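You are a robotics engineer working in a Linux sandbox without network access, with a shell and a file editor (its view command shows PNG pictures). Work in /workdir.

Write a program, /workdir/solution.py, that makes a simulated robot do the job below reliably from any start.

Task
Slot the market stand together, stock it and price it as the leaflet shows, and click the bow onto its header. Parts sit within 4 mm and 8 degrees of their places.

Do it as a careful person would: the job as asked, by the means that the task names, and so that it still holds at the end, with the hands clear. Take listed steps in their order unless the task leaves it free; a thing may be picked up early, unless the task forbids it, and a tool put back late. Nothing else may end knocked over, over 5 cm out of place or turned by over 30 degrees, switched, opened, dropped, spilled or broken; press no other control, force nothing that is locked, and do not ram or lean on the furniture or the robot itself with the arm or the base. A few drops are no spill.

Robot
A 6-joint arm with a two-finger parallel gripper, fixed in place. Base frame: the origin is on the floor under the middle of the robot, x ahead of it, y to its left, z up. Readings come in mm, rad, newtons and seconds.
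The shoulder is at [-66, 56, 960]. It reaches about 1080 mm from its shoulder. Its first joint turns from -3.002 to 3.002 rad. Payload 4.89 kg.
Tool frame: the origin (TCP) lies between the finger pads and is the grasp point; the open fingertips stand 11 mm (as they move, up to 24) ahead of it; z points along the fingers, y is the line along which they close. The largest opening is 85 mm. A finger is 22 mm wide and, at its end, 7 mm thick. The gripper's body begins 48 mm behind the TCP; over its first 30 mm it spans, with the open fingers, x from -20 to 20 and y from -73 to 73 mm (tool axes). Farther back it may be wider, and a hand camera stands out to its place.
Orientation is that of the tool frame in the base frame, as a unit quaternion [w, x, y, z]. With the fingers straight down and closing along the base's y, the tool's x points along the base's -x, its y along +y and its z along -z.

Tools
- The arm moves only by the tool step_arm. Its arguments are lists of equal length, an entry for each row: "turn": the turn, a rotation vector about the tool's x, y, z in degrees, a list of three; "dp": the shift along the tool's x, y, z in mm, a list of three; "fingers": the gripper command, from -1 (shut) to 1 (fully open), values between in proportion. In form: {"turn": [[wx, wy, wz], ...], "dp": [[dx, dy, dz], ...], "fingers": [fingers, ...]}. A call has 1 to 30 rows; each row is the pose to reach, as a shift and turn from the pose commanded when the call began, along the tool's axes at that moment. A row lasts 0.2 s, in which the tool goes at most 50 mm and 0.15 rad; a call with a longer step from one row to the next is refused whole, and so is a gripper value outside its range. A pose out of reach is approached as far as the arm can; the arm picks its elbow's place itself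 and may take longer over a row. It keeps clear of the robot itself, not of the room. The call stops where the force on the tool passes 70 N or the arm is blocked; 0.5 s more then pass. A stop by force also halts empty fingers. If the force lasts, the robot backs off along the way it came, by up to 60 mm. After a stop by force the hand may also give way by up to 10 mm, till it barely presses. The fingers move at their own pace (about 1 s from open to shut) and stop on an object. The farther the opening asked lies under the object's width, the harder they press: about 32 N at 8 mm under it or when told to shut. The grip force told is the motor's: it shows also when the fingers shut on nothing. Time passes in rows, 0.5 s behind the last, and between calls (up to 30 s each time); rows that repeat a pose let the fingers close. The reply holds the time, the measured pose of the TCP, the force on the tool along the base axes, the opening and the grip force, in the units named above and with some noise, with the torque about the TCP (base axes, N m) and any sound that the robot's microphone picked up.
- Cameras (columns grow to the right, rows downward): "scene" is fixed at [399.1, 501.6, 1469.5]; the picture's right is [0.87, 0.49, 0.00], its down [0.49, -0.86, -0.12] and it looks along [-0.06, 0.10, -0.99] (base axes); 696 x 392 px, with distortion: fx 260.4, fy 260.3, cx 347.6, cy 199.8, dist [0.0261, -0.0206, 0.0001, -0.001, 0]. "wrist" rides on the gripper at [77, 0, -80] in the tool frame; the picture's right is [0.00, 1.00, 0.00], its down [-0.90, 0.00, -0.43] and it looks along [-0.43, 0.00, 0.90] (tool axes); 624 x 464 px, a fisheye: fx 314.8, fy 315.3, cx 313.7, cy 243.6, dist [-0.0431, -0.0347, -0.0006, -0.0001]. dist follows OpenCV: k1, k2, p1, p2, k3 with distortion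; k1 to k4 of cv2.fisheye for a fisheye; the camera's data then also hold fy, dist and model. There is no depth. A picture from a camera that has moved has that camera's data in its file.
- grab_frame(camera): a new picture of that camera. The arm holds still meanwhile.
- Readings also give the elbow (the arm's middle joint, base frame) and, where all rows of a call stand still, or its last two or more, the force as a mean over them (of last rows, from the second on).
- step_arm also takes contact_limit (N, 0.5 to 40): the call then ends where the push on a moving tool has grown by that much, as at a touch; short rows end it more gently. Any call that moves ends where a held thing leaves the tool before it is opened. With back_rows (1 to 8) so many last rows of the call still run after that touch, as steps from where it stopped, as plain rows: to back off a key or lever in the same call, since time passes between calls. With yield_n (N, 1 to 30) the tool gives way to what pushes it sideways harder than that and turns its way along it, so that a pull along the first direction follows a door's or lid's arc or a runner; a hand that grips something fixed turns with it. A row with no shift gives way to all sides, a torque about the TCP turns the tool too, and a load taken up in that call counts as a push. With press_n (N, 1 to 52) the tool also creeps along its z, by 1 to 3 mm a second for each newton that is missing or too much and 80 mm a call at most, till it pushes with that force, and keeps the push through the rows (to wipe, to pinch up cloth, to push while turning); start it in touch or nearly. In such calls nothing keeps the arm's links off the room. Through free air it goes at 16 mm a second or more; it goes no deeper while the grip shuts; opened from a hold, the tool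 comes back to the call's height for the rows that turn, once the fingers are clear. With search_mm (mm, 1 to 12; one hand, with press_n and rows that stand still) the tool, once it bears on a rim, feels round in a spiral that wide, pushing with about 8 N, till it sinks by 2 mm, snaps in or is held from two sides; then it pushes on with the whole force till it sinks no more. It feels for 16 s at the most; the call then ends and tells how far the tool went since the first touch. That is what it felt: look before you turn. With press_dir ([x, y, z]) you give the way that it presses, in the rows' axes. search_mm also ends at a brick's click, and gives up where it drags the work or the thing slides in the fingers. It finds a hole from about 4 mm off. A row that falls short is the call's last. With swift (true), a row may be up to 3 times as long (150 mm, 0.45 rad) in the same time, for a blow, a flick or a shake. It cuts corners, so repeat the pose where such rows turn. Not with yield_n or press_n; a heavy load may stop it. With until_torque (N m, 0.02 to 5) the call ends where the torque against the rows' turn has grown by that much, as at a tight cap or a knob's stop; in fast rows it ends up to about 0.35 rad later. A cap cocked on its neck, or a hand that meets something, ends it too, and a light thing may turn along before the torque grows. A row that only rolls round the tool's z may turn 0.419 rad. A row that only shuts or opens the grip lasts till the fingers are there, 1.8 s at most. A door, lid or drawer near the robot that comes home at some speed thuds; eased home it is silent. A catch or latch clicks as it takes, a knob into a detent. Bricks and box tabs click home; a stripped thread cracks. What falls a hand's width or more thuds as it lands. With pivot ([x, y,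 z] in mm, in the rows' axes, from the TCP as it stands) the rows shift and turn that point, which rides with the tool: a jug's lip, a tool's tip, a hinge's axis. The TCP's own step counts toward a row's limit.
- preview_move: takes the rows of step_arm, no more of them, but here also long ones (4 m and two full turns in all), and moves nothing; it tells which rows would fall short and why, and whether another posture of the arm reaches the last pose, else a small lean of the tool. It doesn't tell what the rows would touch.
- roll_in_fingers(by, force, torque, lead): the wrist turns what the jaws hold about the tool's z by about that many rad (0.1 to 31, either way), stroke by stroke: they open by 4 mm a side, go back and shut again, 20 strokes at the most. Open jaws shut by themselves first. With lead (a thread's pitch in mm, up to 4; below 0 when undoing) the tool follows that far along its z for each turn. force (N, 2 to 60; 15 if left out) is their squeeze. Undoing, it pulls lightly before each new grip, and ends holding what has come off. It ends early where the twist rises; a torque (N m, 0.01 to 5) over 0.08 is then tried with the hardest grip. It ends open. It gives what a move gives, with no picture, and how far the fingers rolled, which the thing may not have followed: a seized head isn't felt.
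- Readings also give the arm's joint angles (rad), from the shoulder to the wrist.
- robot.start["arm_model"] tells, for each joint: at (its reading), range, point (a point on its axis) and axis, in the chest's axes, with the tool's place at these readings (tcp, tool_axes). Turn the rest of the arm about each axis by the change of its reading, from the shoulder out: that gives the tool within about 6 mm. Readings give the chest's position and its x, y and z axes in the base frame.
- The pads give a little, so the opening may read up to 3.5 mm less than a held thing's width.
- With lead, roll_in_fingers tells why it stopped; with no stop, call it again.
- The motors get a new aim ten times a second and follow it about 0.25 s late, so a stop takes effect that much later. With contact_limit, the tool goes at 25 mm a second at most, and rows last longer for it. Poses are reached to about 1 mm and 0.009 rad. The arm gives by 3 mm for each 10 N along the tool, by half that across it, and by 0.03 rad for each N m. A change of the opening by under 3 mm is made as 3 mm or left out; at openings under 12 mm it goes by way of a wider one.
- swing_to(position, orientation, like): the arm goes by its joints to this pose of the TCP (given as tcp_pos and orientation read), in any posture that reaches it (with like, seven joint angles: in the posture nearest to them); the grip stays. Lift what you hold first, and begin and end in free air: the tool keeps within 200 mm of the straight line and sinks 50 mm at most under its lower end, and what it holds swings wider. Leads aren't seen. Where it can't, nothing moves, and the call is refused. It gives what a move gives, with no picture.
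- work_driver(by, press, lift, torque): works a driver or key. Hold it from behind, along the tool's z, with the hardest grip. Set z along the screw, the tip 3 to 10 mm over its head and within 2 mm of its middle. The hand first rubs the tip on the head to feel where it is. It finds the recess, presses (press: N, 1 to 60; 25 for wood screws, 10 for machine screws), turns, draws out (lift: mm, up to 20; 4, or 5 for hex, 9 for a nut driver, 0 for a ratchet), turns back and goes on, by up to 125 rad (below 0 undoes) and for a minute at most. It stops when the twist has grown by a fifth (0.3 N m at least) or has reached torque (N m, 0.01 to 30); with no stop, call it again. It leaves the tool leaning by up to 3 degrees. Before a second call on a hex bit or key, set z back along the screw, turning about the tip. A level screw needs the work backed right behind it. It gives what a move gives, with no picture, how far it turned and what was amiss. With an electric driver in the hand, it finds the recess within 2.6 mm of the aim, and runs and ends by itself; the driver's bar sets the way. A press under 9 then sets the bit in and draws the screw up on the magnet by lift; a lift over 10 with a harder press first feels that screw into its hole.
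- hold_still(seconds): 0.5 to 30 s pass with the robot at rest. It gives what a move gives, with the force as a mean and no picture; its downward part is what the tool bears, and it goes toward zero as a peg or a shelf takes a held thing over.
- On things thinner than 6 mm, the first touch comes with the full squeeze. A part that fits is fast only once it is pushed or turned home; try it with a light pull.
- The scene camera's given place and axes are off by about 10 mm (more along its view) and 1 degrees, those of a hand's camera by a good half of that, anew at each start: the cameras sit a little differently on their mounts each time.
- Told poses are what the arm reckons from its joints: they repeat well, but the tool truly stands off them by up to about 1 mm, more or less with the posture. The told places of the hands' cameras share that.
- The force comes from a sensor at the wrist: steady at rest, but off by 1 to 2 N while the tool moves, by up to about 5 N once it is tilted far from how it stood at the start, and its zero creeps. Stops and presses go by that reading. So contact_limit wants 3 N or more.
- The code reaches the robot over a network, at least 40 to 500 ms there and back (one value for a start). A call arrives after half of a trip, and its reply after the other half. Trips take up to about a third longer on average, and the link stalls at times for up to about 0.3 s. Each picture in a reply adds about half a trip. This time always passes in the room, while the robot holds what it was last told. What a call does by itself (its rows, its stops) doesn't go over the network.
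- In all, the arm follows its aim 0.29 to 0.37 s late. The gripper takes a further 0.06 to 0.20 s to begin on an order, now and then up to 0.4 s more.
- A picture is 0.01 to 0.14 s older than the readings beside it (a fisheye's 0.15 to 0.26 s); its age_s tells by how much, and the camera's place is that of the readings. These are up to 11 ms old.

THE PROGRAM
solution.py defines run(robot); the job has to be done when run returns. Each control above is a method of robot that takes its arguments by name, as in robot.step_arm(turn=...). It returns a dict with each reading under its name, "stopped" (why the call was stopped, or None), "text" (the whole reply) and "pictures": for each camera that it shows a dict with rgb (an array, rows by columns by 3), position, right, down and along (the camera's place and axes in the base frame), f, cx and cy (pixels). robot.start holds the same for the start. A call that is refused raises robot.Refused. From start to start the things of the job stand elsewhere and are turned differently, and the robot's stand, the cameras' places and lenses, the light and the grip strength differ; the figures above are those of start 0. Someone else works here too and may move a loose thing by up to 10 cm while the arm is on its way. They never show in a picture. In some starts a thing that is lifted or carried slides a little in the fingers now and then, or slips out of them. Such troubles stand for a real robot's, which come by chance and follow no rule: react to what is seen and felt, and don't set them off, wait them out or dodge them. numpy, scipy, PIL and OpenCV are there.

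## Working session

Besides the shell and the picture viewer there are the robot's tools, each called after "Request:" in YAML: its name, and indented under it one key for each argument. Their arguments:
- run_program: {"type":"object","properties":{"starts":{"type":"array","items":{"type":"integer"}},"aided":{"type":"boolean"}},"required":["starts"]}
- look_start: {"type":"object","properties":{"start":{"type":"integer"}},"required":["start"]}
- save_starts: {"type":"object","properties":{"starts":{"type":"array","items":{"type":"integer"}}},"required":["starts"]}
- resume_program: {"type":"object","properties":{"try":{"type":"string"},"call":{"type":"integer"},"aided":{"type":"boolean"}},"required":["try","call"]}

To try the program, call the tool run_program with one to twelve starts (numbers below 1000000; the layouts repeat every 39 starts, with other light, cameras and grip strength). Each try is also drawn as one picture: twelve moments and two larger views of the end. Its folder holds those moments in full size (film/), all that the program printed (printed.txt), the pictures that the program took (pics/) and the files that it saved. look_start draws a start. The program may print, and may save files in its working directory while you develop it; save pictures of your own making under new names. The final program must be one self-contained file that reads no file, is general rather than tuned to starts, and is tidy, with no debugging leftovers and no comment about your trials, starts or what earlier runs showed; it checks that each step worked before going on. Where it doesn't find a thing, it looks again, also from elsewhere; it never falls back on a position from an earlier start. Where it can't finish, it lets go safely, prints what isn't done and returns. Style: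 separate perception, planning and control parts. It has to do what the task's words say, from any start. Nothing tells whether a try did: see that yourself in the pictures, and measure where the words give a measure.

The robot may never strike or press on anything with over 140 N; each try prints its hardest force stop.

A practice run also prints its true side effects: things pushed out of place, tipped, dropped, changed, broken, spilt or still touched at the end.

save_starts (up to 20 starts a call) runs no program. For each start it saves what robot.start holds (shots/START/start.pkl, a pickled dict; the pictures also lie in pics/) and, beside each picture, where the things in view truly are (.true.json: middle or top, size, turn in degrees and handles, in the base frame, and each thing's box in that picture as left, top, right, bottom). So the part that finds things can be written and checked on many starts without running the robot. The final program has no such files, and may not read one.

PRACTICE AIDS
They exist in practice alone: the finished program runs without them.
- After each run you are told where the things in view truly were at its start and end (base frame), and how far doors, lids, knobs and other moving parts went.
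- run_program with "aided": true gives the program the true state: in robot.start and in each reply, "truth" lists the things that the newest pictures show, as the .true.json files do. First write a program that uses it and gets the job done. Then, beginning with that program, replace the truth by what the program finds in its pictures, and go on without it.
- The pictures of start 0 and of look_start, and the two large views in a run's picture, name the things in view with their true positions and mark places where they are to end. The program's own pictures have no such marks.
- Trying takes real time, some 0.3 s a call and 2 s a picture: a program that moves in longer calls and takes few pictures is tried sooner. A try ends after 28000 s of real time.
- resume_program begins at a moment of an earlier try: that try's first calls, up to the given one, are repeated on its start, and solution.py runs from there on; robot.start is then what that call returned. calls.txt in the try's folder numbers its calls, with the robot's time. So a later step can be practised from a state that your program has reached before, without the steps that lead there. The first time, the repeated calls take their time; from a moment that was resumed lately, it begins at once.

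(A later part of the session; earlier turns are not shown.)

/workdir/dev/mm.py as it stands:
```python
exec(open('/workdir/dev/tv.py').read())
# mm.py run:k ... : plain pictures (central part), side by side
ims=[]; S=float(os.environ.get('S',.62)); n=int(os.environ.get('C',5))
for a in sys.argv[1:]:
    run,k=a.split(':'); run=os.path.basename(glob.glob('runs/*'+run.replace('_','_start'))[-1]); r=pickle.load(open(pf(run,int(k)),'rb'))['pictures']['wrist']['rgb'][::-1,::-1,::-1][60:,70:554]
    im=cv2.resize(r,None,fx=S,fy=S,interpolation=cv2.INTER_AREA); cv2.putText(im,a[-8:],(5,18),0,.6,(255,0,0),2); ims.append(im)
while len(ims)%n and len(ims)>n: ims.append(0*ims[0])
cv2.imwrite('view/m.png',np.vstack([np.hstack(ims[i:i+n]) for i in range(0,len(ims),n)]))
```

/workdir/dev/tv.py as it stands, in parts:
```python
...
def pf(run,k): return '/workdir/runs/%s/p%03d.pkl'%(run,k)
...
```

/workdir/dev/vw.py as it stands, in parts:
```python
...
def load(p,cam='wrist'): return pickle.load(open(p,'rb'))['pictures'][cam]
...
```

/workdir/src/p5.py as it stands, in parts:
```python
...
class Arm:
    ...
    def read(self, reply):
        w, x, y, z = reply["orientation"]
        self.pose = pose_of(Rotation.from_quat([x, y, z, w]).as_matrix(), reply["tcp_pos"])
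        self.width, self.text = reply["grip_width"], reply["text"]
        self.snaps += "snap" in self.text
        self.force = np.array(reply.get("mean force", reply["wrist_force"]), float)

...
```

```bash
cd /workdir; MAX=22 python dev/sum.py 040_start3917 040_start4126 040_start4040 040_start4365 040_start3999 | cut -c1-230
```

```text
== 040_start3917
name strip c9.0 [-9 0 18] 6 12 [0 -0 98] g6.0 H0.83(-0,-7,0) |7.0 w6.9 w6.7 f6.7 |6.7 w6.7 w6.7 f6.7 |6.5 w6.4 w6.7 f6.6 |16.8 w12.8 w12.3 |9.6 w6.8 w6.6 f6.6 |6.6 w6.7 w6.9 f6.8 |25.7 w21.0 w14.4 |17.4 w17.3 w16.3
   SET name strip it does not go into its place
   SET name strip there is no place to look from
   SET name strip there is no place to look from
   SET name strip there is no place to look from
   SET name strip there is no place to look from
   SET name strip there is no place to look from
   SET name strip there is no place to look from
   SET name strip there is no place to look from
pink fizzer c0.0 [0 0 13] 0 54.0 [0 -0 -7]
   SET pink fizzer it has been moved
green candle c0.3 [-1 2 24] 0 54.0 [14 5 -18] g39.6 H0.70(2,-4,-2) |3.8 f3.8
yellow card c0.4 [0 0 33] 0 16.0 [0 -0 88] g2.1 |1.0 f1.0 M0.79 0.79 [-0.1 1.5 2.9] [-3.5 0.3 0.3]
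bow c0.1 [0 0 29] 0 85 [-0 0 5] g63.2 H0.53(1,0,-0) H0.63(1,1,0) |9.4 w2.4 snap f1.5 R:pinkfizzer M0.59 0.97 [0.6 0. 2.7] [-0.3 0.1 150.2] R:greenlotion M0.61 0.65 [-0. 2.4 1.2] [2.7 -0.5 -0.1] R:pinkfizzer M0.60 0.97 [0.7 0. 2.5]
   SET not done name strip there is no place to look from
== 040_start4126
bow c8.8 [0 -9 27] 0.0 85 [4 -9 64] REST g65.9 H0.63(1,1,-0) H0.49(1,0,0)
   PULL tray [-17.6 -17.8 -0. ] cost 4.7 g12.1
   call 159 241.3 [647.9, 371.2, 795.1] 12.1 heard: thud, thud
   PULL middle shelf [-28.8 -27.7 -0. ] cost 0.4 g56.2
back shelf c5.4 [17 0 2] 9 73.1 [3 20 -83] g57.3 H0.25(-0,-0,0) |17.1 w13.6 w13.0 H0.27(-0,1,1) |12.6 w12.4 w12.4 |12.5 w7.9 w6.2 f0.0
green card c0.5 [0 0 33] 0 16.0 [0 -0 93]
   SET green card it is not where it was seen
   SET green card it was not found
   SET green card it was not found
   PULL tray [-35.2 -35.5 -0. ] cost 0.3 g12.1
header c7.3 [-66 0 38] 6 30.4 [7 39 101]
   SET header there is no free way
header c7.3 [-66 0 38] 6 30.4 [7 39 101]
   SET header there is no free way
header c7.3 [-66 0 38] 6 30.4 [7 39 101]
   SET header there is no free way
header c7.3 [-66 0 38] 6 30.4 [7 39 101]
   SET header there is no free way
header c7.3 [-66 0 38] 6 30.4 [7 39 101]
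   SET header there is no free way
header c7.3 [-66 0 38] 6 30.4 [7 39 101]
== 040_start4040
name strip c8.9 [1 0 18] 6 12 [-1 -5 98] g6.0 H0.75(-0,-6,0) |5.7 w5.5 w5.7 f5.8 |6.1 w6.0 w6.2 f6.2 |5.7 w5.7 w5.7 f5.7 |11.1 w9.2 w7.0 f5.1 |5.2 w5.3 w5.4 f5.4 |5.4 w5.4 w5.5 f5.2
   PULL front shelf [-13.3 -14.9 -0. ] cost 0.5 g56.1
back shelf c6.9 [37 0 2] 9 68.1 [1 20 -87]
   SET back shelf the fingers met something
back shelf c7.4 [37 0 2] 9 68.1 [1 20 93]
   SET back shelf the fingers met something
green card c0.5 [0 0 33] 0 16.0 [0 -0 91] g2.1 H0.87(-2,-1,-8) |8.5 w8.6 w8.5 |8.9 w8.6 w8.7 |8.8 w8.7 w8.6 |8.6 w8.6 w8.5 |8.3 w8.2 w8.3 |8.7 w8.6 w8.6 |14.0 w14.0 w13.8 |14.1 w14.2 w13.9
   SET green card it does not go into its place
   PULL tray [-17.7 -17.7 -0. ] cost 0.3 g12.0
bow c0.2 [0 -2 29] 0 85 [10 -1 6] g65.1 H0.62(0,-0,-0) H0.64(1,1,-1) snap |3.7 R:pinkfizzer M0.62 0.98 [0.2 -1. 2.5] [-1.1 1.2 60. ] R:bluelotion M0.64 0.83 [-1.2 2.8 1.1] [2.1 0.9 0. ] R:pinklotion M0.64 0.8 [-0.2 2.2 1.3] [2.5 0
== 040_start4365
back shelf c3.9 [0 0 1] 9 68.1 [0 -0 -75] g57.1 |15.7 w10.9 w9.6 |15.2 w11.5 w9.6 |8.6 w5.9 w6.1 f-0.8
yellow card c0.6 [0 0 33] 0 16.0 [0 -0 -79] g2.0 |0.9 f0.9 M0.66 0.67 [-0.3 -2.6 -2.2] [3.6 -0.3 -0.3]
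green card c0.6 [0 0 33] 0 16.0 [0 -0 100] g2.0 H0.85(-2,-2,-8) |9.1 w8.8 w8.9 H0.52(-2,-1,-8) |7.3 w6.8 w7.1 f7.3 |7.1 w6.8 w6.9 f7.1 |7.1 w6.9 w6.8 f6.7 |6.8 w7.1 w6.5 f6.7 |7.6 w7.4 w7.4 f7.6 |7.2 w7.4 w7.3 f7.4 |7.5 w7.3 w7.4 
   SET green card it does not go into its place
blue card c0.6 [0 0 33] 0 16.0 [0 -0 -81] g2.0 |-0.2 f-0.2 M0.69 0.8 [0.8 -2.6 -2.1] [3.9 -0.4 0.2]
header c0.5 [0 0 36] 0 20.0 [0 -0 -76] g6.0 H0.86(0,4,-1) |-3.8 f-4.6
bow c1.8 [0 6 31] 0.0 85 [39 -10 14] g66.0 H0.57(1,1,0) H0.72(4,-3,-8) |7.6 w7.5 f7.3 f7.6 f7.5 f7.5 f7.4 f7.4 H0.72(0,-1,-0) |7.9 w8.1 f7.9 f8.1 f8.2 f8.0 f8.0 f8.0 |11.6 |7.8 w8.1 f8.0 f8.0 f8.1 f8.0 f8.2 f8.0 H0.70(0,-0,-0) |12
   SET bow it does not click on
bow c2.1 [0 8 34] 0.0 85 [58 -15 14] g65.6 H0.57(-0,-0,0) H0.59(1,-1,1) |11.2 H0.68(0,-1,1) |10.2 w9.6 |11.0 |11.3 H0.71(-0,-0,0) |11.4 |11.5 |11.4 H0.66(0,0,-0) |11.6 |11.3 |11.6
   SET bow it does not click on
bow c1.7 [0 7 32] 0.0 85 [49 -12 14] g66.0 H0.68(-0,1,2) H0.68(-0,-1,1) |1.4 snap f-1.5 R:greencandle M0.69 0.88 [0.7 -2.8 0.4] [-2. 0.7 0.3] R:greenlotion M0.64 0.67 [0.5 2.3 1.1] [2.8 0.6 -0. ] R:yellowcard M0.51 0.5 [-1. -3.7 0
== 040_start3999
pink fizzer c0.0 [0 0 13] 0 54.0 [0 -0 -5] g40.1
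   call 231 337.6 [485.0, 424.8, 878.0] 7.5 stopped in row 18: the held thing left the tool; the com
   DROP pink fizzer [143.7 -63. 83.9] [-0.9 0.4 27.8]
   SET pink fizzer it slipped out of the fingers
orange candle c1.7 [-1 2 24] 0 54.0 [13 8 -30] g39.4
   call 397 571.6 [556.6, 442.4, 887.3] 2.0 stopped in row 9: the held thing left the tool; the comm
   DROP orange candle [180.8 3.2 81.4] [0.3 0.4 -0.5]
   SET orange candle it slipped out of the fingers R:yellowfizzer M0.72 0.96 [1.2 -1.7 3. ] [-1.3 -1.2 60. ]
green lotion c0.1 [0 0 27] 0 54.0 [0 -0 65] g39.4
   call 562 793.5 [550.4, 494.6, 967.1] 11.2 heard: thud
   call 562 793.5 [550.4, 494.6, 967.1] 11.2 stopped in row 25: the held thing left the tool; the co
   DROP green lotion [141.4 33. 156.9] [0. -0.2 8.3]
   SET green lotion it slipped out of the fingers R:pinklotion M0.64 0.78 [-1.3 2.2 1.2] [2.4 0.9 -0. ]
blue card c0.5 [0 0 33] 0 16.0 [0 -0 91] g2.0 |0.5 f0.5 M0.82 0.79 [-0. -2.5 -0.9] [2.5 0.1 -0.3]
bow c0.1 [0 0 29] 0 85 [0 -0 7] g65.3 H0.61(0,-1,1) H0.49(2,3,0) |16.8 H0.53(0,-0,-2) |16.6 |16.8 |16.0 H0.57(0,0,-1) |16.4 |12.3 |16.6 H0.57(0,-0,0) |12.7 |16.9 |13.1
   SET bow it does not click on
bow c0.2 [0 -2 29] 0 85 [10 -1 7] g65.6 H0.66(0,0,-2) H0.79(0,0,-0) |4.0 snap f1.8 R:bluefizzer M0.76 1.0 [-2.3 1.3 -0. ] [0.8 0.8 60. ] R:pinklotion M0.66 0.78 [-1.3 2.6 1. ] [2.5 0.8 -0.1] R:greenlotion M0.65 0.66 [0.5 3. 1.2] [
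```

```bash
cd /workdir; grep -n -A60 "FILL green card" runs/040_start4040/log.txt | grep -v "!! call" | grep -E "pic|in hand|misfit|SET|confirm|gripped" | head -24 | cut -c1-150; echo; grep -n -A75 "FILL green card" runs/040_start4365/log.txt | grep -E "pic|in hand|misfit|SET|confirm|gripped" | head -30| cut -c1-150; cat dev/crop.py | head -30
```

```text
416-   pic 112 call 640 t 939.8
417-  confirm green card 0.79 0.88 [ 0.4 -0.9  0. ] [-2.2 -0.   0.5]
418-   pic 113 call 644 t 943.3
419-  confirm green card 0.82 0.86 [-0.  -0.1 -0.1] [-0.1  0.1  0. ]
420-  confirm green card 0.81 0.85 [-0. -0. -0.] [-0.1  0.  -0. ]
421-  gripped green card 2.1 [0.3 0.3 0. ] [ 0.3 -0.1 -0.1]
422-   pic 114 call 649 t 948.1
423-  in hand 0.81 [-0.2  0.6 -0.1] [-0.  -0.3  0.2] 0.81 0.81
424-   pic 115 call 654 t 957.5
425-  in hand 0.87 [-1.6  0.1 -1.4] [-0.  -7.8  0. ] 0.74 0.87
426-  confirm middle shelf 0.63 None [-0.2  0.  -0. ] [ 0.  0. -0.]
431-   pic 116 call 663 t 969.1
432-  in hand 0.67 [-0.3  0.2 -0.4] [-0.1 -0.5  0.1] 0.67 0.70
433-  confirm middle shelf 0.65 None [ 0.7 -0.   0. ] [ 0.   0.  -0.1]
444-   pic 117 call 686 t 1000.1
445-  in hand 0.59 [0.4 0.1 0.3] [0. 1. 0.] 0.59 0.59
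446-  confirm middle shelf 0.75 None [ 0.2 -0.4  0. ] [ 0.   0.  -0.2]
457-   pic 118 call 709 t 1030.8
458-  in hand 0.57 [-0.2 -0.3 -0.3] [ 0.1 -0.  -0.1] 0.57 0.62
459-  confirm middle shelf 0.72 None [0.1 0.  0. ] [ 0.  0. -0.]
464-SET green card it does not go into its place
465-   pic 119 call 726 t 1060.3
466-   pic 120 call 730 t 1064.8
467-   pic 121 call 734 t 1070.7

363-   pic 93 call 529 t 880.9
364-  confirm green card 0.71 0.86 [ 0.4 -3.  -0.1] [-2.  -0.   0.6]
365-   pic 94 call 533 t 885.4
366-  confirm green card 0.77 0.78 [-0.1 -0.5 -0.1] [-0.6 -0.6 -0.4]
367-  confirm green card 0.74 0.79 [-0.1 -0.1 -0.1] [-0.1  0.5  0.1]
368-  gripped green card 2.0 [-0.2  0.7  0.5] [ 0.1 -0.1  0.1]
369-   pic 95 call 538 t 891.3
370-  in hand 0.74 [-0.3 -0.5 -0.2] [ 0.1 -0.  -0.2] 0.74 0.74
371-   pic 96 call 544 t 903.4
372-  in hand 0.85 [-1.8  0.  -1.5] [ 0.  -8.5  0. ] 0.72 0.85
373-  confirm middle shelf 0.65 None [-0.1 -0.2  0. ] [ 0.   0.  -0.1]
378-   pic 97 call 553 t 917.0
379-  in hand 0.52 [-1.6 -0.1 -0.9] [ 0.  -8.3 -0. ] 0.39 0.52 0.26 0.29
380-  confirm middle shelf 0.68 None [ 0.1  0.2 -0. ] [ 0.  0. -0.]
394-   pic 98 call 579 t 958.1
395-  in hand 0.83 [0.5 0.1 0.3] [0.  3.1 0. ] 0.83 0.83
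396-  confirm middle shelf 0.70 None [-0.5  0.2 -0. ] [ 0.  0. -0.]
410-   pic 99 call 605 t 998.3
411-  in hand 0.74 [-0.1  0.1 -0.2] [ 0.  -0.2  0. ] 0.74 0.74
412-  confirm middle shelf 0.65 None [-0.3  1.1 -0. ] [0.  0.  0.3]
418-SET green card it does not go into its place
419-   pic 100 call 624 t 1034.6
420-   pic 101 call 628 t 1040.1
422-  confirm green card 0.39 0.94 [1.  1.3 0. ] [-2.2  0.1 -2.1]
423-   pic 102 call 632 t 1045.8
424-   pic 103 call 636 t 1051.5
425-  confirm green card 0.48 0.81 [ 1.1 -1.1  0. ] [ 1.9 -0.  -1.4]
427-   pic 104 call 640 t 1056.4
428-  confirm green card 0.62 0.88 [-2.2  0.5 -0. ] [-3.9 -0.   0.2]
429-   pic 105 call 644 t 1060.8
exec(open('/workdir/dev/tv.py').read())
# crop.py run:k:name[:j] ... : crops round a thing in picture k, with its outline from the state of picture j (default k+1 unless held)
ims=[]; R=int(os.environ.get('R',65)); W=int(os.environ.get('W',300))
for a in sys.argv[1:]:
    run,k,name,*j=a.split(':'); k=int(k); c=scene_at(pf(run,int(j[0]) if j else k)); p=loadp(pf(run,k),c.camera)
    t=min([t for t in c.things if name in t.name and t.pose is not None],key=lambda t:np.linalg.norm(t.middle-p.hand[:3,3]))
    q=p.project(t.middle); r=int(R*p.focal[0]/np.linalg.norm(t.middle-p.pose[:3,3])); s=W/2/r
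    im=draw(p,c.things,[t],s); H,Wd=im.shape[:2]; x,y=Wd-q[0]*s,H-q[1]*s
    im=cv2.getRectSubPix(np.ascontiguousarray(im),(W,W),(float(x),float(y))); cv2.putText(im,str(k),(5,20),0,.7,(255,255,0),2); ims.append(im)
n=int(os.environ.get('C',4))
while len(ims)%n and len(ims)>n: ims.append(0*ims[0])
cv2.imwrite('view/m.png',np.vstack([np.hstack(ims[i:i+n]) for i in range(0,len(ims),n)]))
```

```bash
cd /workdir; grep -A30 "SET green card it does" runs/040_start4040/log.txt | grep -E "pic|misfit|confirm green"| head -16 | cut -c1-120;  grep -A40 "SET green card it does" runs/040_start4365/log.txt | grep -E "misfit green"| cut -c1-120; R=55 C=4 W=360 python dev/crop.py "040_start4040:114:green card" "040_start4040:115:green card" "040_start4040:115:green card:116" "040_start4040:116:green card" "040_start4365:95:green card" "040_start4365:96:green card" "040_start4365:97:green card" "040_start4365:99:green card"
```

```text
   pic 119 call 726 t 1060.3
   pic 120 call 730 t 1064.8
   pic 121 call 734 t 1070.7
  confirm green card 0.38 0.95 [-2.9  0.2 -0. ] [ 0.9 -0.  -0.3]
   pic 122 call 738 t 1075.8
   pic 123 call 742 t 1080.4
   pic 124 call 746 t 1086.3
  confirm green card 0.30 0.91 [-1.2  1.1  0. ] [-1.2  0.  -1.9]
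   pic 125 call 750 t 1092.5
  confirm green card 0.51 0.96 [-0.  -2.4 -0.1] [ 1.9  0.  -0.1]
   pic 126 call 754 t 1096.0
  confirm green card 0.54 0.91 [-0.2  0.4  0. ] [ 2.5 -0.  -0.3]
  confirm green card 0.46 0.9 [-0.   0.3 -0. ] [ 0.5 -0.  -0.1]
   pic 127 call 759 t 1100.8
   pic 128 call 764 t 1110.2
   pic 129 call 774 t 1123.1
  misfit green card 0.35 0.77 [-0.1 -0.3 -0.2] [ 0.2  0.2 -0.3]
```

View /workdir/view/m.png

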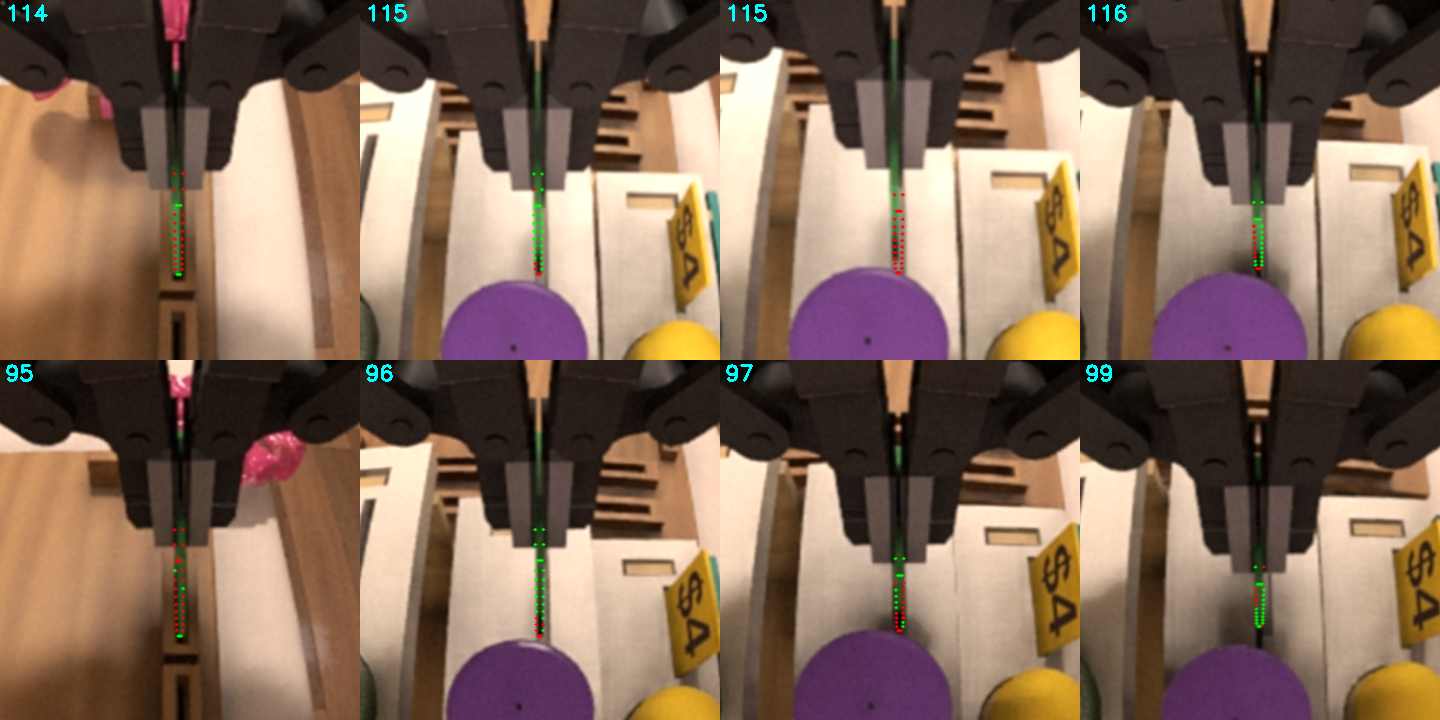

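```bash
cd /workdir; ALL=1 MAX=99 python dev/sum.py $(cd runs; ls -d 034_* 036_* 038_* 040_*) | grep -E "^==|^(\w+ card|name strip|header|\w+ side|\w+ shelf)" | awk '/^==/{r=$2; next} / H/{sub(/\[[^]]*\] [^[]*\[[^]]*\]/,""); print substr(r,10), substr($0,1,120)}'; grep -A14 "MOVE name strip" runs/040_start3917/log.txt runs/040_start4040/log.txt | grep -E "pic|in hand" | cut -c6-140
```

```text
1220 back shelf c5.5  g57.3 H0.29(1,0,0) |2.9 f-3.5
1315 header c0.5  g6.0 H0.63(-0,4,-1) |-4.0 f-4.2
1401 header c0.5  g6.0 H0.76(0,4,-1) |13.8 w7.9 w3.3 f-4.4
1442 back shelf c6.0  g57.4 H0.27(2,0,-0) |13.0 w10.4 w9.2 f3.6 M0.68 [-0.5 1.4 3.3] [0.2 1.1 -1. ]
1442 back shelf c0.5  g55.9 H0.62(-0,-4,-2) |11.2 w6.8 w7.0 f6.5 |6.8 w6.7 w3.4 f0.6
2340 header c3.8  g6.1 H0.61(1,12,-2) |16.7 w13.8 w4.6 f4.6
2542 back shelf c3.8  g57.2 H0.27(1,1,-0) H0.28(0,0,0) |11.5 w7.1 w7.0 f-4.6
2623 back shelf c3.2  g57.8 H0.26(0,3,0) H0.27(0,0,0) |10.0 w5.9 w6.1 f-4.4
3917 name strip c9.0  g6.0 H0.83(-0,-7,0) |7.0 w6.9 w6.7 f6.7 |6.7 w6.7 w6.7 f6.7 |6.5 w6.4 w6.7 f6.6 |16.8 w12.8 w12.3 |9.6 
4040 name strip c8.9  g6.0 H0.75(-0,-6,0) |5.7 w5.5 w5.7 f5.8 |6.1 w6.0 w6.2 f6.2 |5.7 w5.7 w5.7 f5.7 |11.1 w9.2 w7.0 f5.1 |5
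4040 green card c0.5  g2.1 H0.87(-2,-1,-8) |8.5 w8.6 w8.5 |8.9 w8.6 w8.7 |8.8 w8.7 w8.6 |8.6 w8.6 w8.5 |8.3 w8.2 w8.3 |8.7 w8
4126 back shelf c5.4  g57.3 H0.25(-0,-0,0) |17.1 w13.6 w13.0 H0.27(-0,1,1) |12.6 w12.4 w12.4 |12.5 w7.9 w6.2 f0.0
4166 name strip c8.9  g6.0 H0.73(-0,-7,1) |20.0 w16.6 w11.7 |9.2 w5.7 w5.9 f5.6 |5.8 w5.7 w5.7 f5.6 |10.8 w11.0 w10.8 |9.5 w6
4206 middle shelf c3.5  g57.3 H0.26(-0,0,0) |12.8 w7.7 w7.5 f-4.6
4291 left side c0.0  g6.0 H0.77(0,11,0) |0.7 f0.7
4365 green card c0.6  g2.0 H0.85(-2,-2,-8) |9.1 w8.8 w8.9 H0.52(-2,-1,-8) |7.3 w6.8 w7.1 f7.3 |7.1 w6.8 w6.9 f7.1 |7.1 w6.9 w
4365 header c0.5  g6.0 H0.86(0,4,-1) |-3.8 f-4.6
040_start3917/log.txt-   pic 22 call 106 t 184.8
040_start3917/log.txt-   pic 23 call 110 t 190.0
040_start3917/log.txt-   pic 24 call 115 t 195.9
040_start3917/log.txt-  in hand 0.78 [-0.  -0.1 -0.2] [ 0.  -0.1  0.2] 0.78 0.79
040_start3917/log.txt-   pic 25 call 121 t 210.4
040_start3917/log.txt-  in hand 0.83 [-0.   0.  -6.6] [ 0.   0.2 -0. ] 0.55 0.83
040_start3917/log.txt-   pic 35 call 224 t 393.0
040_start3917/log.txt-   pic 36 call 228 t 398.2
040_start3917/log.txt-   pic 37 call 233 t 404.1
040_start3917/log.txt-  in hand 0.73 [ 0.  -0.3  0.2] [ 0.  -0.1  0.1] 0.73 0.77
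040_start3917/log.txt-   pic 38 call 239 t 418.5
040_start3917/log.txt-  in hand 0.62 [ 0.  0. -1.] [ 0.   0.1 -0. ] 0.62 0.67
040_start4040/log.txt-   pic 22 call 107 t 159.5
040_start4040/log.txt-   pic 23 call 111 t 163.8
040_start4040/log.txt-   pic 24 call 116 t 168.6
040_start4040/log.txt-  in hand 0.61 [0.  0.6 0.2] [ 0.  -0.1  0.3] 0.61 0.63
040_start4040/log.txt-   pic 25 call 122 t 181.9
040_start4040/log.txt-  in hand 0.75 [-0.4  0.1 -5.5] [-0.   0.2 -0.2] 0.59 0.75
```

```bash
cd /workdir; for r in 4040 4365; do grep -B0 -E "misfit green card|pic " runs/040_start$r/log.txt | grep -B1 "misfit green" | cut -c1-100; done; sed -n '/SET green card it does/,/misfit green/p' runs/040_start4040/log.txt | tail -12 | cut -c1-120;  sed -n '/SET green card it does/,/misfit green/p' runs/040_start4365/log.txt | tail -22 | cut -c1-120; grep -h "misfit .* card" runs/0{34,38,40}_*/log.txt | awk '{print int($4*10)/10}' | sort | uniq -c
```

```text
   pic 129 call 774 t 1123.1
  misfit green card 0.34 0.75 [0.7 0.3 1.5] [-1.2  3.  -1.1]
--
--
  misfit green card 0.42 0.86 [-5.1  1.6  4.1] [ 1.   9.1 -2.5]
   pic 108 call 664 t 1093.3
  misfit green card 0.35 0.77 [-0.1 -0.3 -0.2] [ 0.2  0.2 -0.3]
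--
--
  misfit green card 0.39 0.87 [-5.1  0.1 -1.8] [ 4.2  2.3 -1.1]
  confirm green card 0.46 0.9 [-0.   0.3 -0. ] [ 0.5 -0.  -0.1]
  gripped green card 2.1 [ 0.1  0.5 -0.1] [ 0.  -0.1  0. ]
   pic 127 call 759 t 1100.8
  in hand 0.65 [-1.4  0.6 -0.6] [-0.1 -4.3  0.2] 0.65 0.70
   pic 128 call 764 t 1110.2
  in hand 0.35 [0.3 0.  0.3] [ 0.  -0.2  0. ] 0.35 0.38 0.34 0.22
  confirm middle shelf 0.70 None [-0.1  0.1  0. ] [0. 0. 0.]
  place moved [-0.1  0.3  0. ] [0. 0. 0.]
  seat 0 left 1.9 [ 1.9 -0.3  1. ]
    firm 1.9 [ 2.  -0.2  1. ]
   pic 129 call 774 t 1123.1
  misfit green card 0.34 0.75 [0.7 0.3 1.5] [-1.2  3.  -1.1]
  tray [76.7] [ 0.  -3.3 -0. ] [ 0.   0.  -0.2]
  confirm green card 0.39 0.94 [1.  1.3 0. ] [-2.2  0.1 -2.1]
   pic 102 call 632 t 1045.8
   pic 103 call 636 t 1051.5
  confirm green card 0.48 0.81 [ 1.1 -1.1  0. ] [ 1.9 -0.  -1.4]
MOVE green card cost 0.6 [ 0.  0. 33.] 0 16.0 [  0.  -0. 100.] 
   pic 104 call 640 t 1056.4
  confirm green card 0.62 0.88 [-2.2  0.5 -0. ] [-3.9 -0.   0.2]
   pic 105 call 644 t 1060.8
  confirm green card 0.49 0.86 [-0.4  0.1  0. ] [-1.7  0.  -0.4]
  confirm green card 0.41 0.86 [ 0.  -0.3 -0. ] [-0.4  0.  -0.3]
  gripped green card 2.0 [-0.6 -0.5 -0.5] [ 0.1 -0.3 -0. ]
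   pic 106 call 649 t 1066.8
  in hand 0.70 [ 0.  -0.3 -0.1] [ 0.1  0.5 -0.1] 0.70 0.75
   pic 107 call 654 t 1077.6
  in hand 0.86 [ 1.2 -0.2  0.9] [ 0.  -0.3 -0.1] 0.86 0.90
  confirm middle shelf 0.60 None [-0.3 -0.9  0. ] [ 0.   0.  -0.4]
  place moved [-0.3 -1.8  0. ] [ 0.   0.  -0.4]
  seat 0 left -0.5 [-0.2  0.7  1.1]
    firm -0.5 [-0.2  0.9  1.2]
   pic 108 call 664 t 1093.3
  misfit green card 0.35 0.77 [-0.1 -0.3 -0.2] [ 0.2  0.2 -0.3]
      6 0.3
      5 0.4
     15 0.5
     52 0.6
     56 0.7
     40 0.8
      3 0.9
```

```bash
cd /workdir; R=50 C=4 W=360 python dev/crop.py "040_start4040:124:green card:125" "040_start4040:129:green card" "040_start4040:149:green card" "040_start4040:151:green card" "040_start4365:103:green card:104" "040_start4365:108:green card" "040_start4365:148:green card" "040_start4365:149:green card"; grep -A4 "final review" runs/040_start4040/log.txt runs/040_start4365/log.txt | cut -c1-80; grep -h "misfit .* card 0.[34]" runs/0{34,38,40}_*/log.txt
```

```text
runs/040_start4040/log.txt:final review
runs/040_start4040/log.txt-   pic 149 call 883 t 1271.2
runs/040_start4040/log.txt-   pic 150 call 887 t 1278.7
runs/040_start4040/log.txt-   pic 151 call 891 t 1282.9
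runs/040_start4040/log.txt-  misfit name strip 0.70 0.82 [-0.1 -0.4  1.4] [-0.4 
--
runs/040_start4365/log.txt:final review
runs/040_start4365/log.txt-   pic 150 call 1019 t 1675.8
runs/040_start4365/log.txt-   pic 151 call 1023 t 1684.3
runs/040_start4365/log.txt-   pic 152 call 1027 t 1689.6
runs/040_start4365/log.txt-  misfit name strip 0.69 0.85 [ 0.1 -0.3  1.2] [-0.2 
  misfit yellow card 0.39 0.61 [-0.3 -0.3  0.3] [ 0.5  0.7 -0.5]
  misfit yellow card 0.40 0.64 [-0.6 -0.8  1. ] [-0.4  0.3  0.5]
  misfit yellow card 0.47 0.8 [-0.4  0.6 -1.1] [-0.5 -2.3  0.8]
  misfit yellow card 0.48 0.81 [ 0.5  1.  -0.5] [-0.3 -3.8  1. ]
  misfit green card 0.34 0.75 [0.7 0.3 1.5] [-1.2  3.  -1.1]
  misfit yellow card 0.46 0.59 [-0.1  0.1  1. ] [0.3 0.3 0.5]
  misfit green card 0.42 0.86 [-5.1  1.6  4.1] [ 1.   9.1 -2.5]
  misfit yellow card 0.37 0.48 [-0.7 -1.6  0.8] [1.5 0.6 0.5]
  misfit yellow card 0.38 0.46 [-0.4 -1.6  0.7] [1.5 0.1 0.7]
  misfit green card 0.35 0.77 [-0.1 -0.3 -0.2] [ 0.2  0.2 -0.3]
  misfit green card 0.39 0.87 [-5.1  0.1 -1.8] [ 4.2  2.3 -1.1]
```

View /workdir/view/m.png

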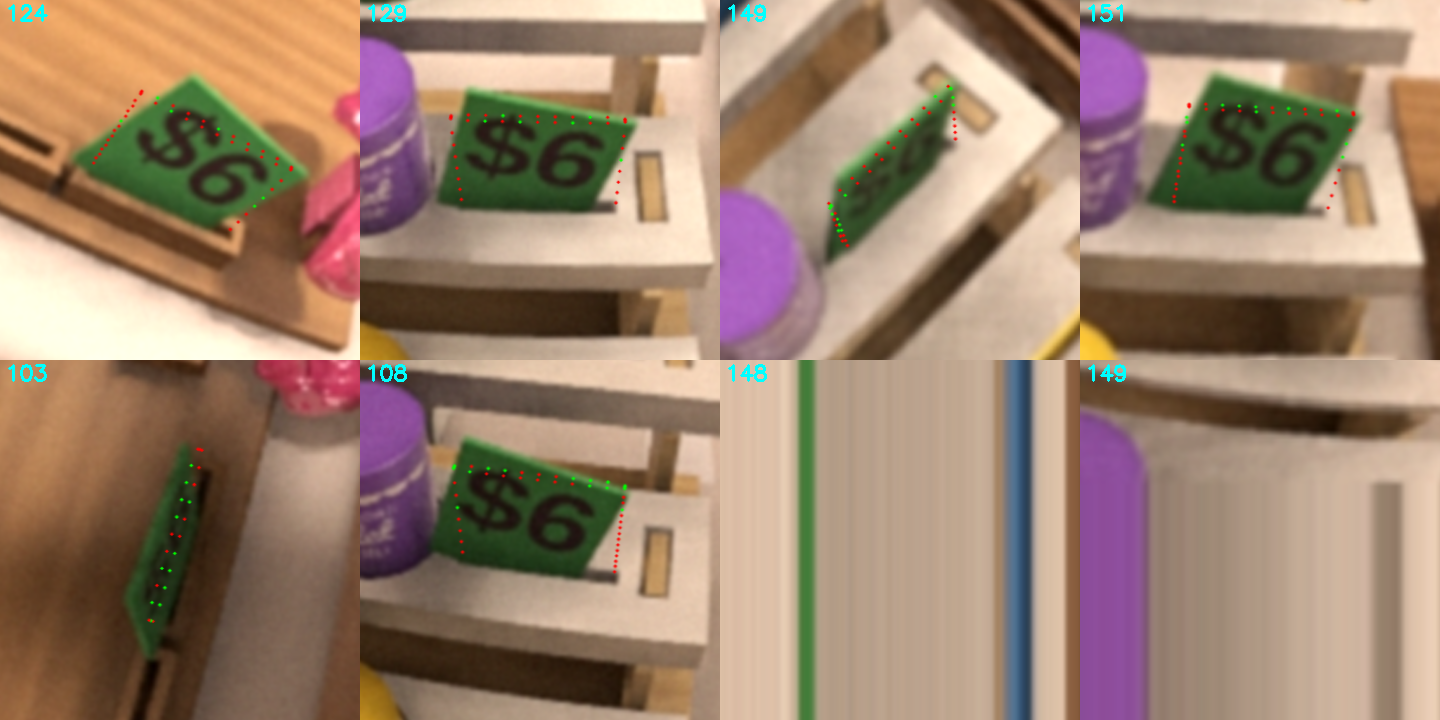

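```bash
cd /workdir; sed -n '/MOVE bow/,/pulled/p' runs/040_start4126/log.txt | head -50 | grep -E "pic|MOVE|PULL|pulled|search|!!" | cut -c1-130; sed -n '/SET name strip it does/,+8p' runs/040_start3917/log.txt | cut -c1-150; grep -E "^(15[5-9]|160) " runs/040_start4126/steps.txt | cut -c1-170;  grep -E "^(2[0-1][0-9]) " runs/040_start3917/steps.txt | cut -c1-150 | tail -14
```

```text
MOVE bow cost 8.8 [ 0. -9. 27.] 0.0 85 [ 4. -9. 64.] REST
   pic 28 call 131 t 203.3
   pic 29 call 135 t 207.7
   pic 30 call 140 t 212.6
   pic 31 call 146 t 224.6
PULL tray [-17.6 -17.8  -0. ] cost 4.7
   pic 32 call 152 t 233.4
   pic 33 call 156 t 236.7
!! call 159 241.3 [647.9, 371.2, 795.1] 12.1 heard: thud, thud
   pic 34 call 164 t 247.8
   pic 35 call 168 t 252.4
  pulled 0.6284080743789673 [ -0.1 -25.   -0. ] [ 0.  0. -0.] [-0.1 -0.4 -0. ] [ 0.  0. -0.]
SET name strip it does not go into its place
   pic 29 call 200 t 345.0
   pic 30 call 204 t 350.3
   pic 31 call 208 t 357.1
  tray [81.5] [ 0.3 -0.3  0. ] [ 0.  0. -0.]
  confirm name strip 0.54 0.78 [ 1.4 -0.2  0. ] [-0.3 -0.  -0.1]
   pic 32 call 212 t 363.1
   pic 33 call 216 t 368.6
   pic 34 call 220 t 375.4
155 236.7 rows 1 [-0. -0.  0.] [0. 0. 0.] -0.39  -> [665.1, 388.6, 794.8] [0.1, -0.1, 0.8] [0.03, 0.0, 0.01] 26.5 0.0  [0.38, 0.75, 0.0, 1.45, 2.2, 1.57, 1.16] [326.9, 11
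157 238.3 rows 1 [ 0.1  0.  -0.1] [-0. -0. -0.] -1.0  -> [665.2, 388.7, 794.8] [0.5, 0.9, 1.0] [0.08, -0.16, 0.08] 12.1 37.8  [0.38, 0.75, 0.0, 1.45, 2.2, 1.57, 1.16] [32
158 239.2 rows 1 [-0.  0.  0.] [0. 0. 0.] -1.0  -> [665.2, 388.7, 794.8] [0.9, 0.6, 1.5] [-0.07, 0.09, 0.02] 12.1 38.4  [0.38, 0.75, 0.0, 1.45, 2.2, 1.57, 1.16] [326.9, 1
159 241.3 rows 7 [ -0.1 -25.    0.5] [0.  0.1 0. ] -1.0 {'contact_limit': 25} -> [647.9, 371.2, 795.1] [1.8, 2.4, 0.4] [0.03, 0.07, -0.01] 12.1 38.0  [0.37, 0.71, 0.0, 1.
160 242.4 rows 1 [0. 0. 0.] [0. 0. 0.] -0.55  -> [647.0, 370.6, 795.2] [-0.1, 0.1, 0.7] [-0.01, -0.04, 0.01] 19.5 0.2  [0.37, 0.71, 0.0, 1.54, 2.25, 1.57, 1.15] [315.2, 1
202 349.2 rows 9 [-21.6 -40.4   1.3] [-9.2  8.9 49. ] 1.0  -> [746.4, 360.6, 1002.5] [-0.7, 0.4, -0.4] [-0.09, -0.05, 0.0] 84.9 0.1  [0.25, 0.77, 0.0,
203 350.3 rows 1 [0. 0. 0.] [0. 0. 0.] 1.0  -> [746.3, 360.6, 1002.5] [-0.4, 0.6, -0.2] [-0.12, -0.02, 0.01] 84.9 0.0  [0.25, 0.77, 0.0, 0.84, 1.48, 1
205 351.9 rows 1 [ 0. -0.  0.] [ 0. -0.  0.] 1.0  -> [746.3, 360.6, 1002.5] [-0.4, 0.1, 0.1] [-0.05, -0.03, 0.0] 84.9 0.0  [0.25, 0.77, 0.0, 0.84, 1.4
206 356.0 rows 16 [115.1 -28.8  73.1] [ 25.9 -33.9 -93.9] 1.0  -> [618.1, 383.2, 953.1] [-0.2, 1.1, -0.7] [-0.09, -0.09, -0.1] 84.9 0.0  [0.47, 0.39, 
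207 357.1 rows 1 [ 0. -0.  0.] [0. 0. 0.] 1.0  -> [617.9, 383.2, 953.2] [-0.2, 0.8, -0.5] [-0.06, -0.08, -0.08] 84.9 0.1  [0.47, 0.39, 0.0, 1.8, 2.63,
209 358.9 rows 1 [0. 0. 0.] [-0.  0. -0.] 1.0  -> [617.9, 383.2, 953.2] [-0.4, 1.0, -0.6] [-0.07, -0.11, -0.09] 84.9 0.0  [0.47, 0.39, 0.0, 1.8, 2.63,
210 362.0 rows 11 [ -44.1 -107.6   19.2] [-23.6  23.4  44.5] 1.0  -> [729.3, 397.7, 989.2] [-0.5, -0.2, -0.5] [0.0, -0.04, -0.02] 84.9 0.0  [0.37, 0.7
211 363.1 rows 1 [0. 0. 0.] [0. 0. 0.] 1.0  -> [729.2, 397.8, 989.3] [-0.5, 0.1, -0.9] [-0.04, -0.05, -0.01] 84.9 0.0  [0.37, 0.78, 0.0, 0.85, 1.53, 1
213 364.6 rows 1 [-0.  0.  0.] [-0.  0.  0.] 1.0  -> [729.2, 397.8, 989.2] [-0.1, 0.1, -0.6] [-0.04, 0.01, -0.02] 84.9 0.0  [0.37, 0.78, 0.0, 0.85, 1.
214 367.5 rows 10 [  7.9 -45.8   5.3] [-13.5   4.5  58.5] 1.0  -> [743.7, 353.3, 984.9] [0.1, 0.2, -0.7] [-0.03, 0.07, -0.01] 84.9 0.1  [0.24, 0.74, 0
215 368.6 rows 1 [-0.  0.  0.] [0. 0. 0.] 1.0  -> [743.7, 353.4, 984.8] [-0.1, 0.4, 0.0] [-0.08, 0.03, 0.0] 84.9 0.1  [0.24, 0.74, 0.0, 0.95, 1.57, 1.
217 370.2 rows 1 [-0.  0.  0.] [ 0. -0.  0.] 1.0  -> [743.7, 353.4, 984.8] [-0.2, 0.5, -0.3] [-0.09, 0.03, 0.0] 84.9 0.0  [0.24, 0.74, 0.0, 0.95, 1.57
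218 374.3 rows 16 [115.7 -54.7  45.9] [ 19.1 -39.1 -94.9] 1.0  -> [611.0, 372.3, 962.4] [0.1, 0.9, -0.5] [-0.08, -0.06, -0.1] 84.9 0.0  [0.45, 0.34, 0
219 375.4 rows 1 [-0.  0. -0.] [0. 0. 0.] 1.0  -> [610.8, 372.4, 962.5] [0.0, 1.0, -0.3] [-0.08, -0.06, -0.11] 84.9 0.1  [0.45, 0.34, 0.0, 1.87, 2.71,
```

```bash
cd /workdir; sed -n '/SET name strip it does/,/SET name strip there/p' runs/040_start3917/log.txt | tail -22 | cut -c1-150; python dev/mm.py 040_start4126:26 040_start4126:31 040_start4126:32 040_start4126:34
```

```text
   pic 33 call 216 t 368.6
   pic 34 call 220 t 375.4
  confirm name strip 0.67 0.79 [1.2 0.2 0. ] [ 0.1 -0.  -0.1]
MOVE name strip cost 9.0 [-9.  0. 18.] 6 12 [ 0. -0. 97.] 
   pic 35 call 224 t 393.0
  confirm name strip 0.68 0.88 [ 0.2 -0.1 -0. ] [-0.   0.   0.1]
   pic 36 call 228 t 398.2
  confirm name strip 0.67 0.8 [-0.   0.3 -0. ] [-0.1  0.   0. ]
  confirm name strip 0.64 0.83 [ 0.  -0.1  0. ] [ 0. -0. -0.]
  gripped name strip 6.0 [ 0.2 -0.5  0.3] [-0.1 -0.   0.1]
   pic 37 call 233 t 404.1
  in hand 0.73 [ 0.  -0.3  0.2] [ 0.  -0.1  0.1] 0.73 0.77
   pic 38 call 239 t 418.5
  in hand 0.62 [ 0.  0. -1.] [ 0.   0.1 -0. ] 0.62 0.67
  confirm left side 0.63 None [ 0.3 -0.3  0. ] [-0.  -0.1  0.1]
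  confirm right side 0.59 None [-1.1  0.4  0. ] [0.  0.3 0.1]
  place moved [ 0.4  0.1 -0. ] [0.  0.  0.2]
  seat 0 left 13.5 [-0.6 -0.2 -0.3]
    wiggle 7.3 [-1.   0.6  2.8]
    wiggle 5.9 [-1.7  0.2  1.9]
    firm 0.4 [-0.4  0.3  1.5]
SET name strip there is no place to look fromTraceback (most recent call last):
  File "/workdir/dev/mm.py", line 5, in <module>
    run,k=a.split(':'); run=os.path.basename(glob.glob('runs/*'+run.replace('_','_start'))[-1]); r=pickle.load(open(pf(run,int(k)),'rb'))['pictures']['wrist']['rgb'][::-1,::-1,::-1][60:,70:554]
                                             ~~~~~~~~~~~~~~~~~~~~~~~~~~~~~~~~~~~~~~~~~~~~~^^^^
IndexError: list index out of range
```

View /workdir/view/m.png

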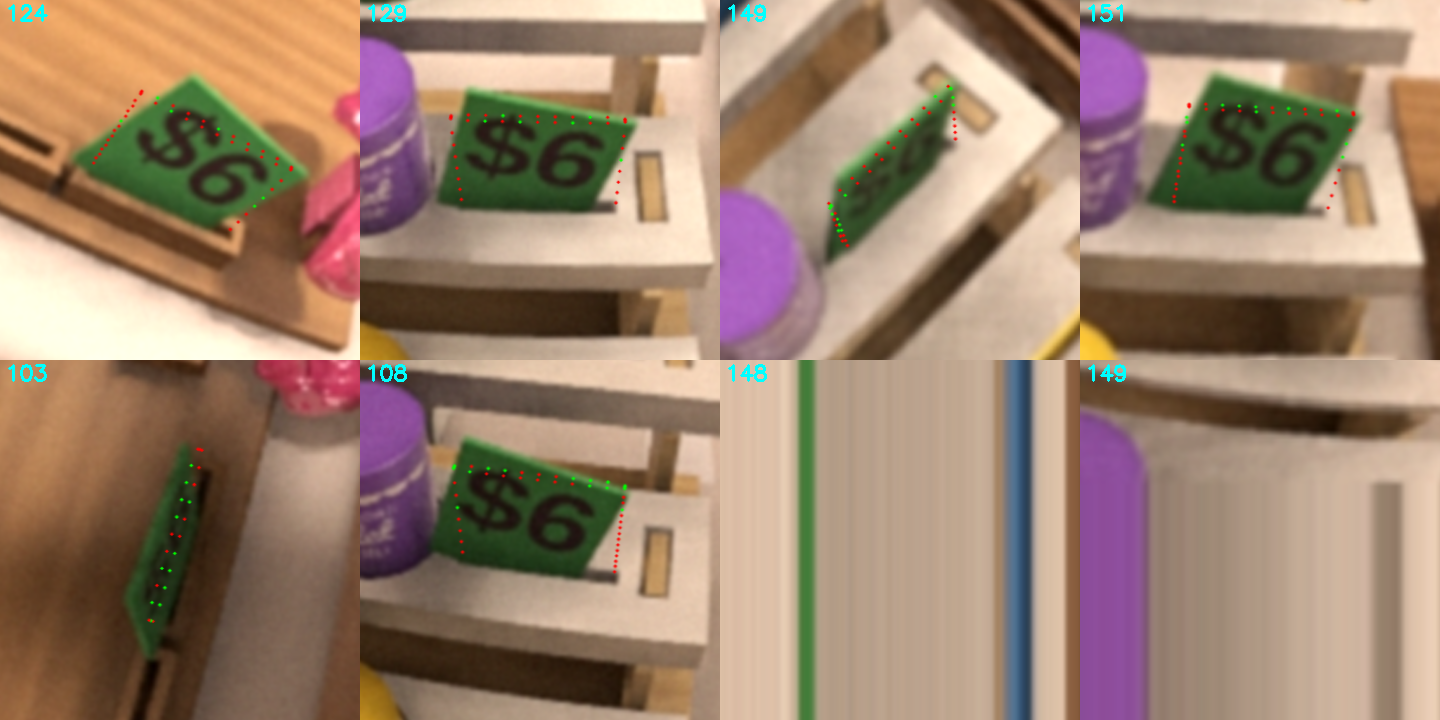

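```bash
cd /workdir; python dev/mm.py 040_4126:26 040_4126:31 040_4126:32 040_4126:34
```

```text
(no output)
```

View /workdir/view/m.png

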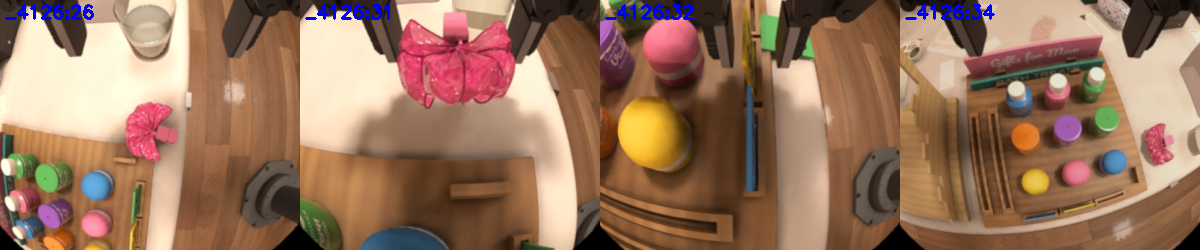

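```bash
cd /workdir; grep -E "^(12[6-9]|13[0-9]|14[0-9]|15[0-2]) " runs/040_start4126/steps.txt | sed 's/  */ /g' | cut -c1-165; python - <<'EOF'
exec(open('/workdir/dev/tv.py').read())
ims=[]
for k in (28,29,30,31,32):
    r=pickle.load(open(pf('040_start4126',k),'rb'))['pictures']['wrist']['rgb'][::-1,::-1,::-1]; ims.append(cv2.resize(r,None,fx=.8,fy=.8))
ims.append(0*ims[0])
cv2.imwrite('view/m.png',np.vstack([np.hstack(ims[:3]),np.hstack(ims[3:])]))
EOF
```

```text
126 186.5 rows 1 [-0. 0. 0.] [0. 0. 0.] 1.0 -> [711.8, 290.6, 898.8] [-0.7, -0.4, -0.1] [0.02, -0.14, 0.09] 85.0 0.0 [0.28, 0.53, 0.0, 1.78, 2.82, 1.71, -0.74] [265.
128 195.9 rows 1 [ 0. -0. -0.] [-0. 0. -0.] 1.0 -> [711.8, 290.6, 898.8] [-0.9, -0.5, 0.2] [0.03, -0.14, 0.09] 85.0 0.1 [0.28, 0.53, 0.0, 1.78, 2.82, 1.71, -0.74] [2
129 202.4 rows 29 [ 12.3 -26.3 87.1] [ -27.7 -39.2 -150.6] 1.0 -> [767.2, 265.1, 831.0] [0.4, 0.1, 0.0] [0.0, 0.04, 0.03] 85.0 0.0 [0.15, 0.8, 0.0, 1.24, 1.98, 1.47,
130 203.3 rows 1 [ 0. -0. 0.] [0. 0. 0.] 1.0 -> [767.2, 265.1, 830.9] [0.4, 0.1, 0.2] [-0.01, 0.05, 0.03] 85.0 0.0 [0.15, 0.8, 0.0, 1.24, 1.98, 1.47, 2.68] [361.0, 5
132 204.4 rows 1 [1.3 1. 2.3] [ 0.6 -1.2 -0.8] 1.0 -> [769.3, 264.8, 827.7] [0.3, 0.3, 0.4] [-0.02, 0.04, 0.04] 85.0 0.1 [0.14, 0.82, 0.0, 1.21, 1.94, 1.47, 2.67] [3
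133 206.8 rows 8 [ 1.4 0. 42. ] [ 0. 0. -0.] 1.0 {'contact_limit': 5} -> [765.7, 270.1, 786.9] [0.4, -0.2, 0.2] [0.05, 0.05, 0.03] 85.0 0.1 [0.15, 0.86, 0.0, 1.24, 2
134 207.7 rows 1 [0. 0. 0.] [0. 0. 0.] 1.0 -> [765.7, 270.0, 787.0] [0.5, -0.1, 0.2] [0.03, 0.06, 0.04] 85.0 0.0 [0.15, 0.86, 0.0, 1.24, 2.02, 1.46, 2.68] [377.8, 56
136 209.4 rows 1 [-0.1 0.2 0.4] [ 0.2 -0.5 -0. ] 0.51 -> [766.7, 269.4, 788.5] [1.0, -1.2, 4.8] [-0.06, 0.01, -0.01] 65.5 4.9 [0.15, 0.87, 0.0, 1.23, 2.0, 1.46, 2.67
137 210.3 rows 1 [ 0. 0. -0.] [0. 0. 0.] 0.51 -> [766.7, 269.6, 788.0] [1.3, -1.0, 4.1] [-0.05, 0.03, -0.01] 65.9 4.7 [0.15, 0.87, 0.0, 1.23, 2.0, 1.46, 2.67] [379.1
138 211.7 rows 3 [ -0.6 -0.2 -16. ] [0. 0. 0.] 0.51 -> [766.9, 267.8, 801.8] [0.3, 0.0, -0.1] [0.03, 0.04, 0.01] 65.5 3.3 [0.15, 0.85, 0.0, 1.22, 1.98, 1.46, 2.67] [
139 212.6 rows 1 [0. 0. 0.] [0. 0. 0.] 0.51 -> [767.0, 267.9, 801.7] [0.4, 0.1, -0.1] [-0.01, 0.05, 0.0] 65.5 3.2 [0.15, 0.85, 0.0, 1.22, 1.98, 1.46, 2.67] [375.2, 5
141 215.2 rows 8 [ -4. -13.8 -98.2] [ 0. -0. 0.] 0.51 -> [767.0, 267.4, 901.3] [0.5, 0.4, -0.7] [-0.05, 0.08, 0.03] 65.5 3.0 [0.15, 0.75, 0.0, 1.12, 1.78, 1.46, 2.66
142 221.9 rows 30 [56.5 32.4 78.3] [-16.2 -12.3 -98.9] 0.51 -> [822.8, 281.7, 816.8] [-0.8, -0.9, -0.1] [0.1, -0.14, 0.05] 65.5 3.2 [0.23, 0.91, 0.0, 1.12, 2.12, 1.7
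143 222.8 rows 1 [-0. 0. 0.] [0. 0. 0.] 0.51 -> [822.8, 281.8, 817.1] [-0.8, -1.0, 0.4] [0.12, -0.12, 0.05] 65.5 3.8 [0.23, 0.91, 0.0, 1.12, 2.12, 1.71, 1.01] [384.8
144 223.7 rows 1 [0. 0. 0.] [-0. -0. 0.] 0.51 {'contact_limit': 8} -> [822.8, 281.8, 817.1] [-0.7, -1.0, 0.2] [0.12, -0.13, 0.04] 65.5 3.5 [0.23, 0.91, 0.0, 1.12, 2.
145 224.6 rows 1 [-0. 0. 0.] [0. 0. 0.] 0.51 -> [822.8, 281.8, 817.1] [-0.8, -0.9, 0.1] [0.1, -0.12, 0.05] 65.5 3.1 [0.23, 0.91, 0.0, 1.12, 2.12, 1.71, 1.01] [384.8,
147 227.2 rows 9 [ 5.7 0. 33.5] [0. 0. 0.] 0.51 {'contact_limit': 4} -> [822.5, 281.6, 783.9] [-1.2, -0.5, 2.9] [0.05, -0.11, 0.04] 65.5 3.4 [0.23, 0.95, 0.0, 1.14, 
148 228.5 rows 1 [-0. -0. 0.] [0. 0. 0.] 1.0 -> [822.5, 281.5, 782.8] [-0.6, -0.2, 1.2] [0.04, -0.08, 0.06] 85.0 0.0 [0.23, 0.95, 0.0, 1.14, 2.18, 1.71, 1.0] [394.9,
149 229.8 rows 2 [ -7.2 -0. -42.5] [-0. -0. 0.] 1.0 -> [822.3, 281.4, 826.4] [-0.7, -0.8, 0.4] [0.11, -0.11, 0.04] 85.0 0.0 [0.23, 0.9, 0.0, 1.12, 2.1, 1.71, 1.0] [3
150 232.5 rows 10 [186.1 -34.9 -20.1] [-0. 9.6 -0.1] -0.39 -> [664.7, 388.6, 815.3] [-0.1, -0.2, 0.3] [0.03, -0.02, 0.02] 26.5 0.0 [0.38, 0.73, 0.0, 1.44, 2.16, 1.57
151 233.4 rows 1 [-0. 0. 0.] [0. 0. 0.] -0.39 -> [664.8, 388.4, 815.5] [-0.1, -0.3, 0.6] [0.05, -0.03, 0.03] 26.5 0.0 [0.38, 0.73, 0.0, 1.44, 2.16, 1.57, 1.16] [319.
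```

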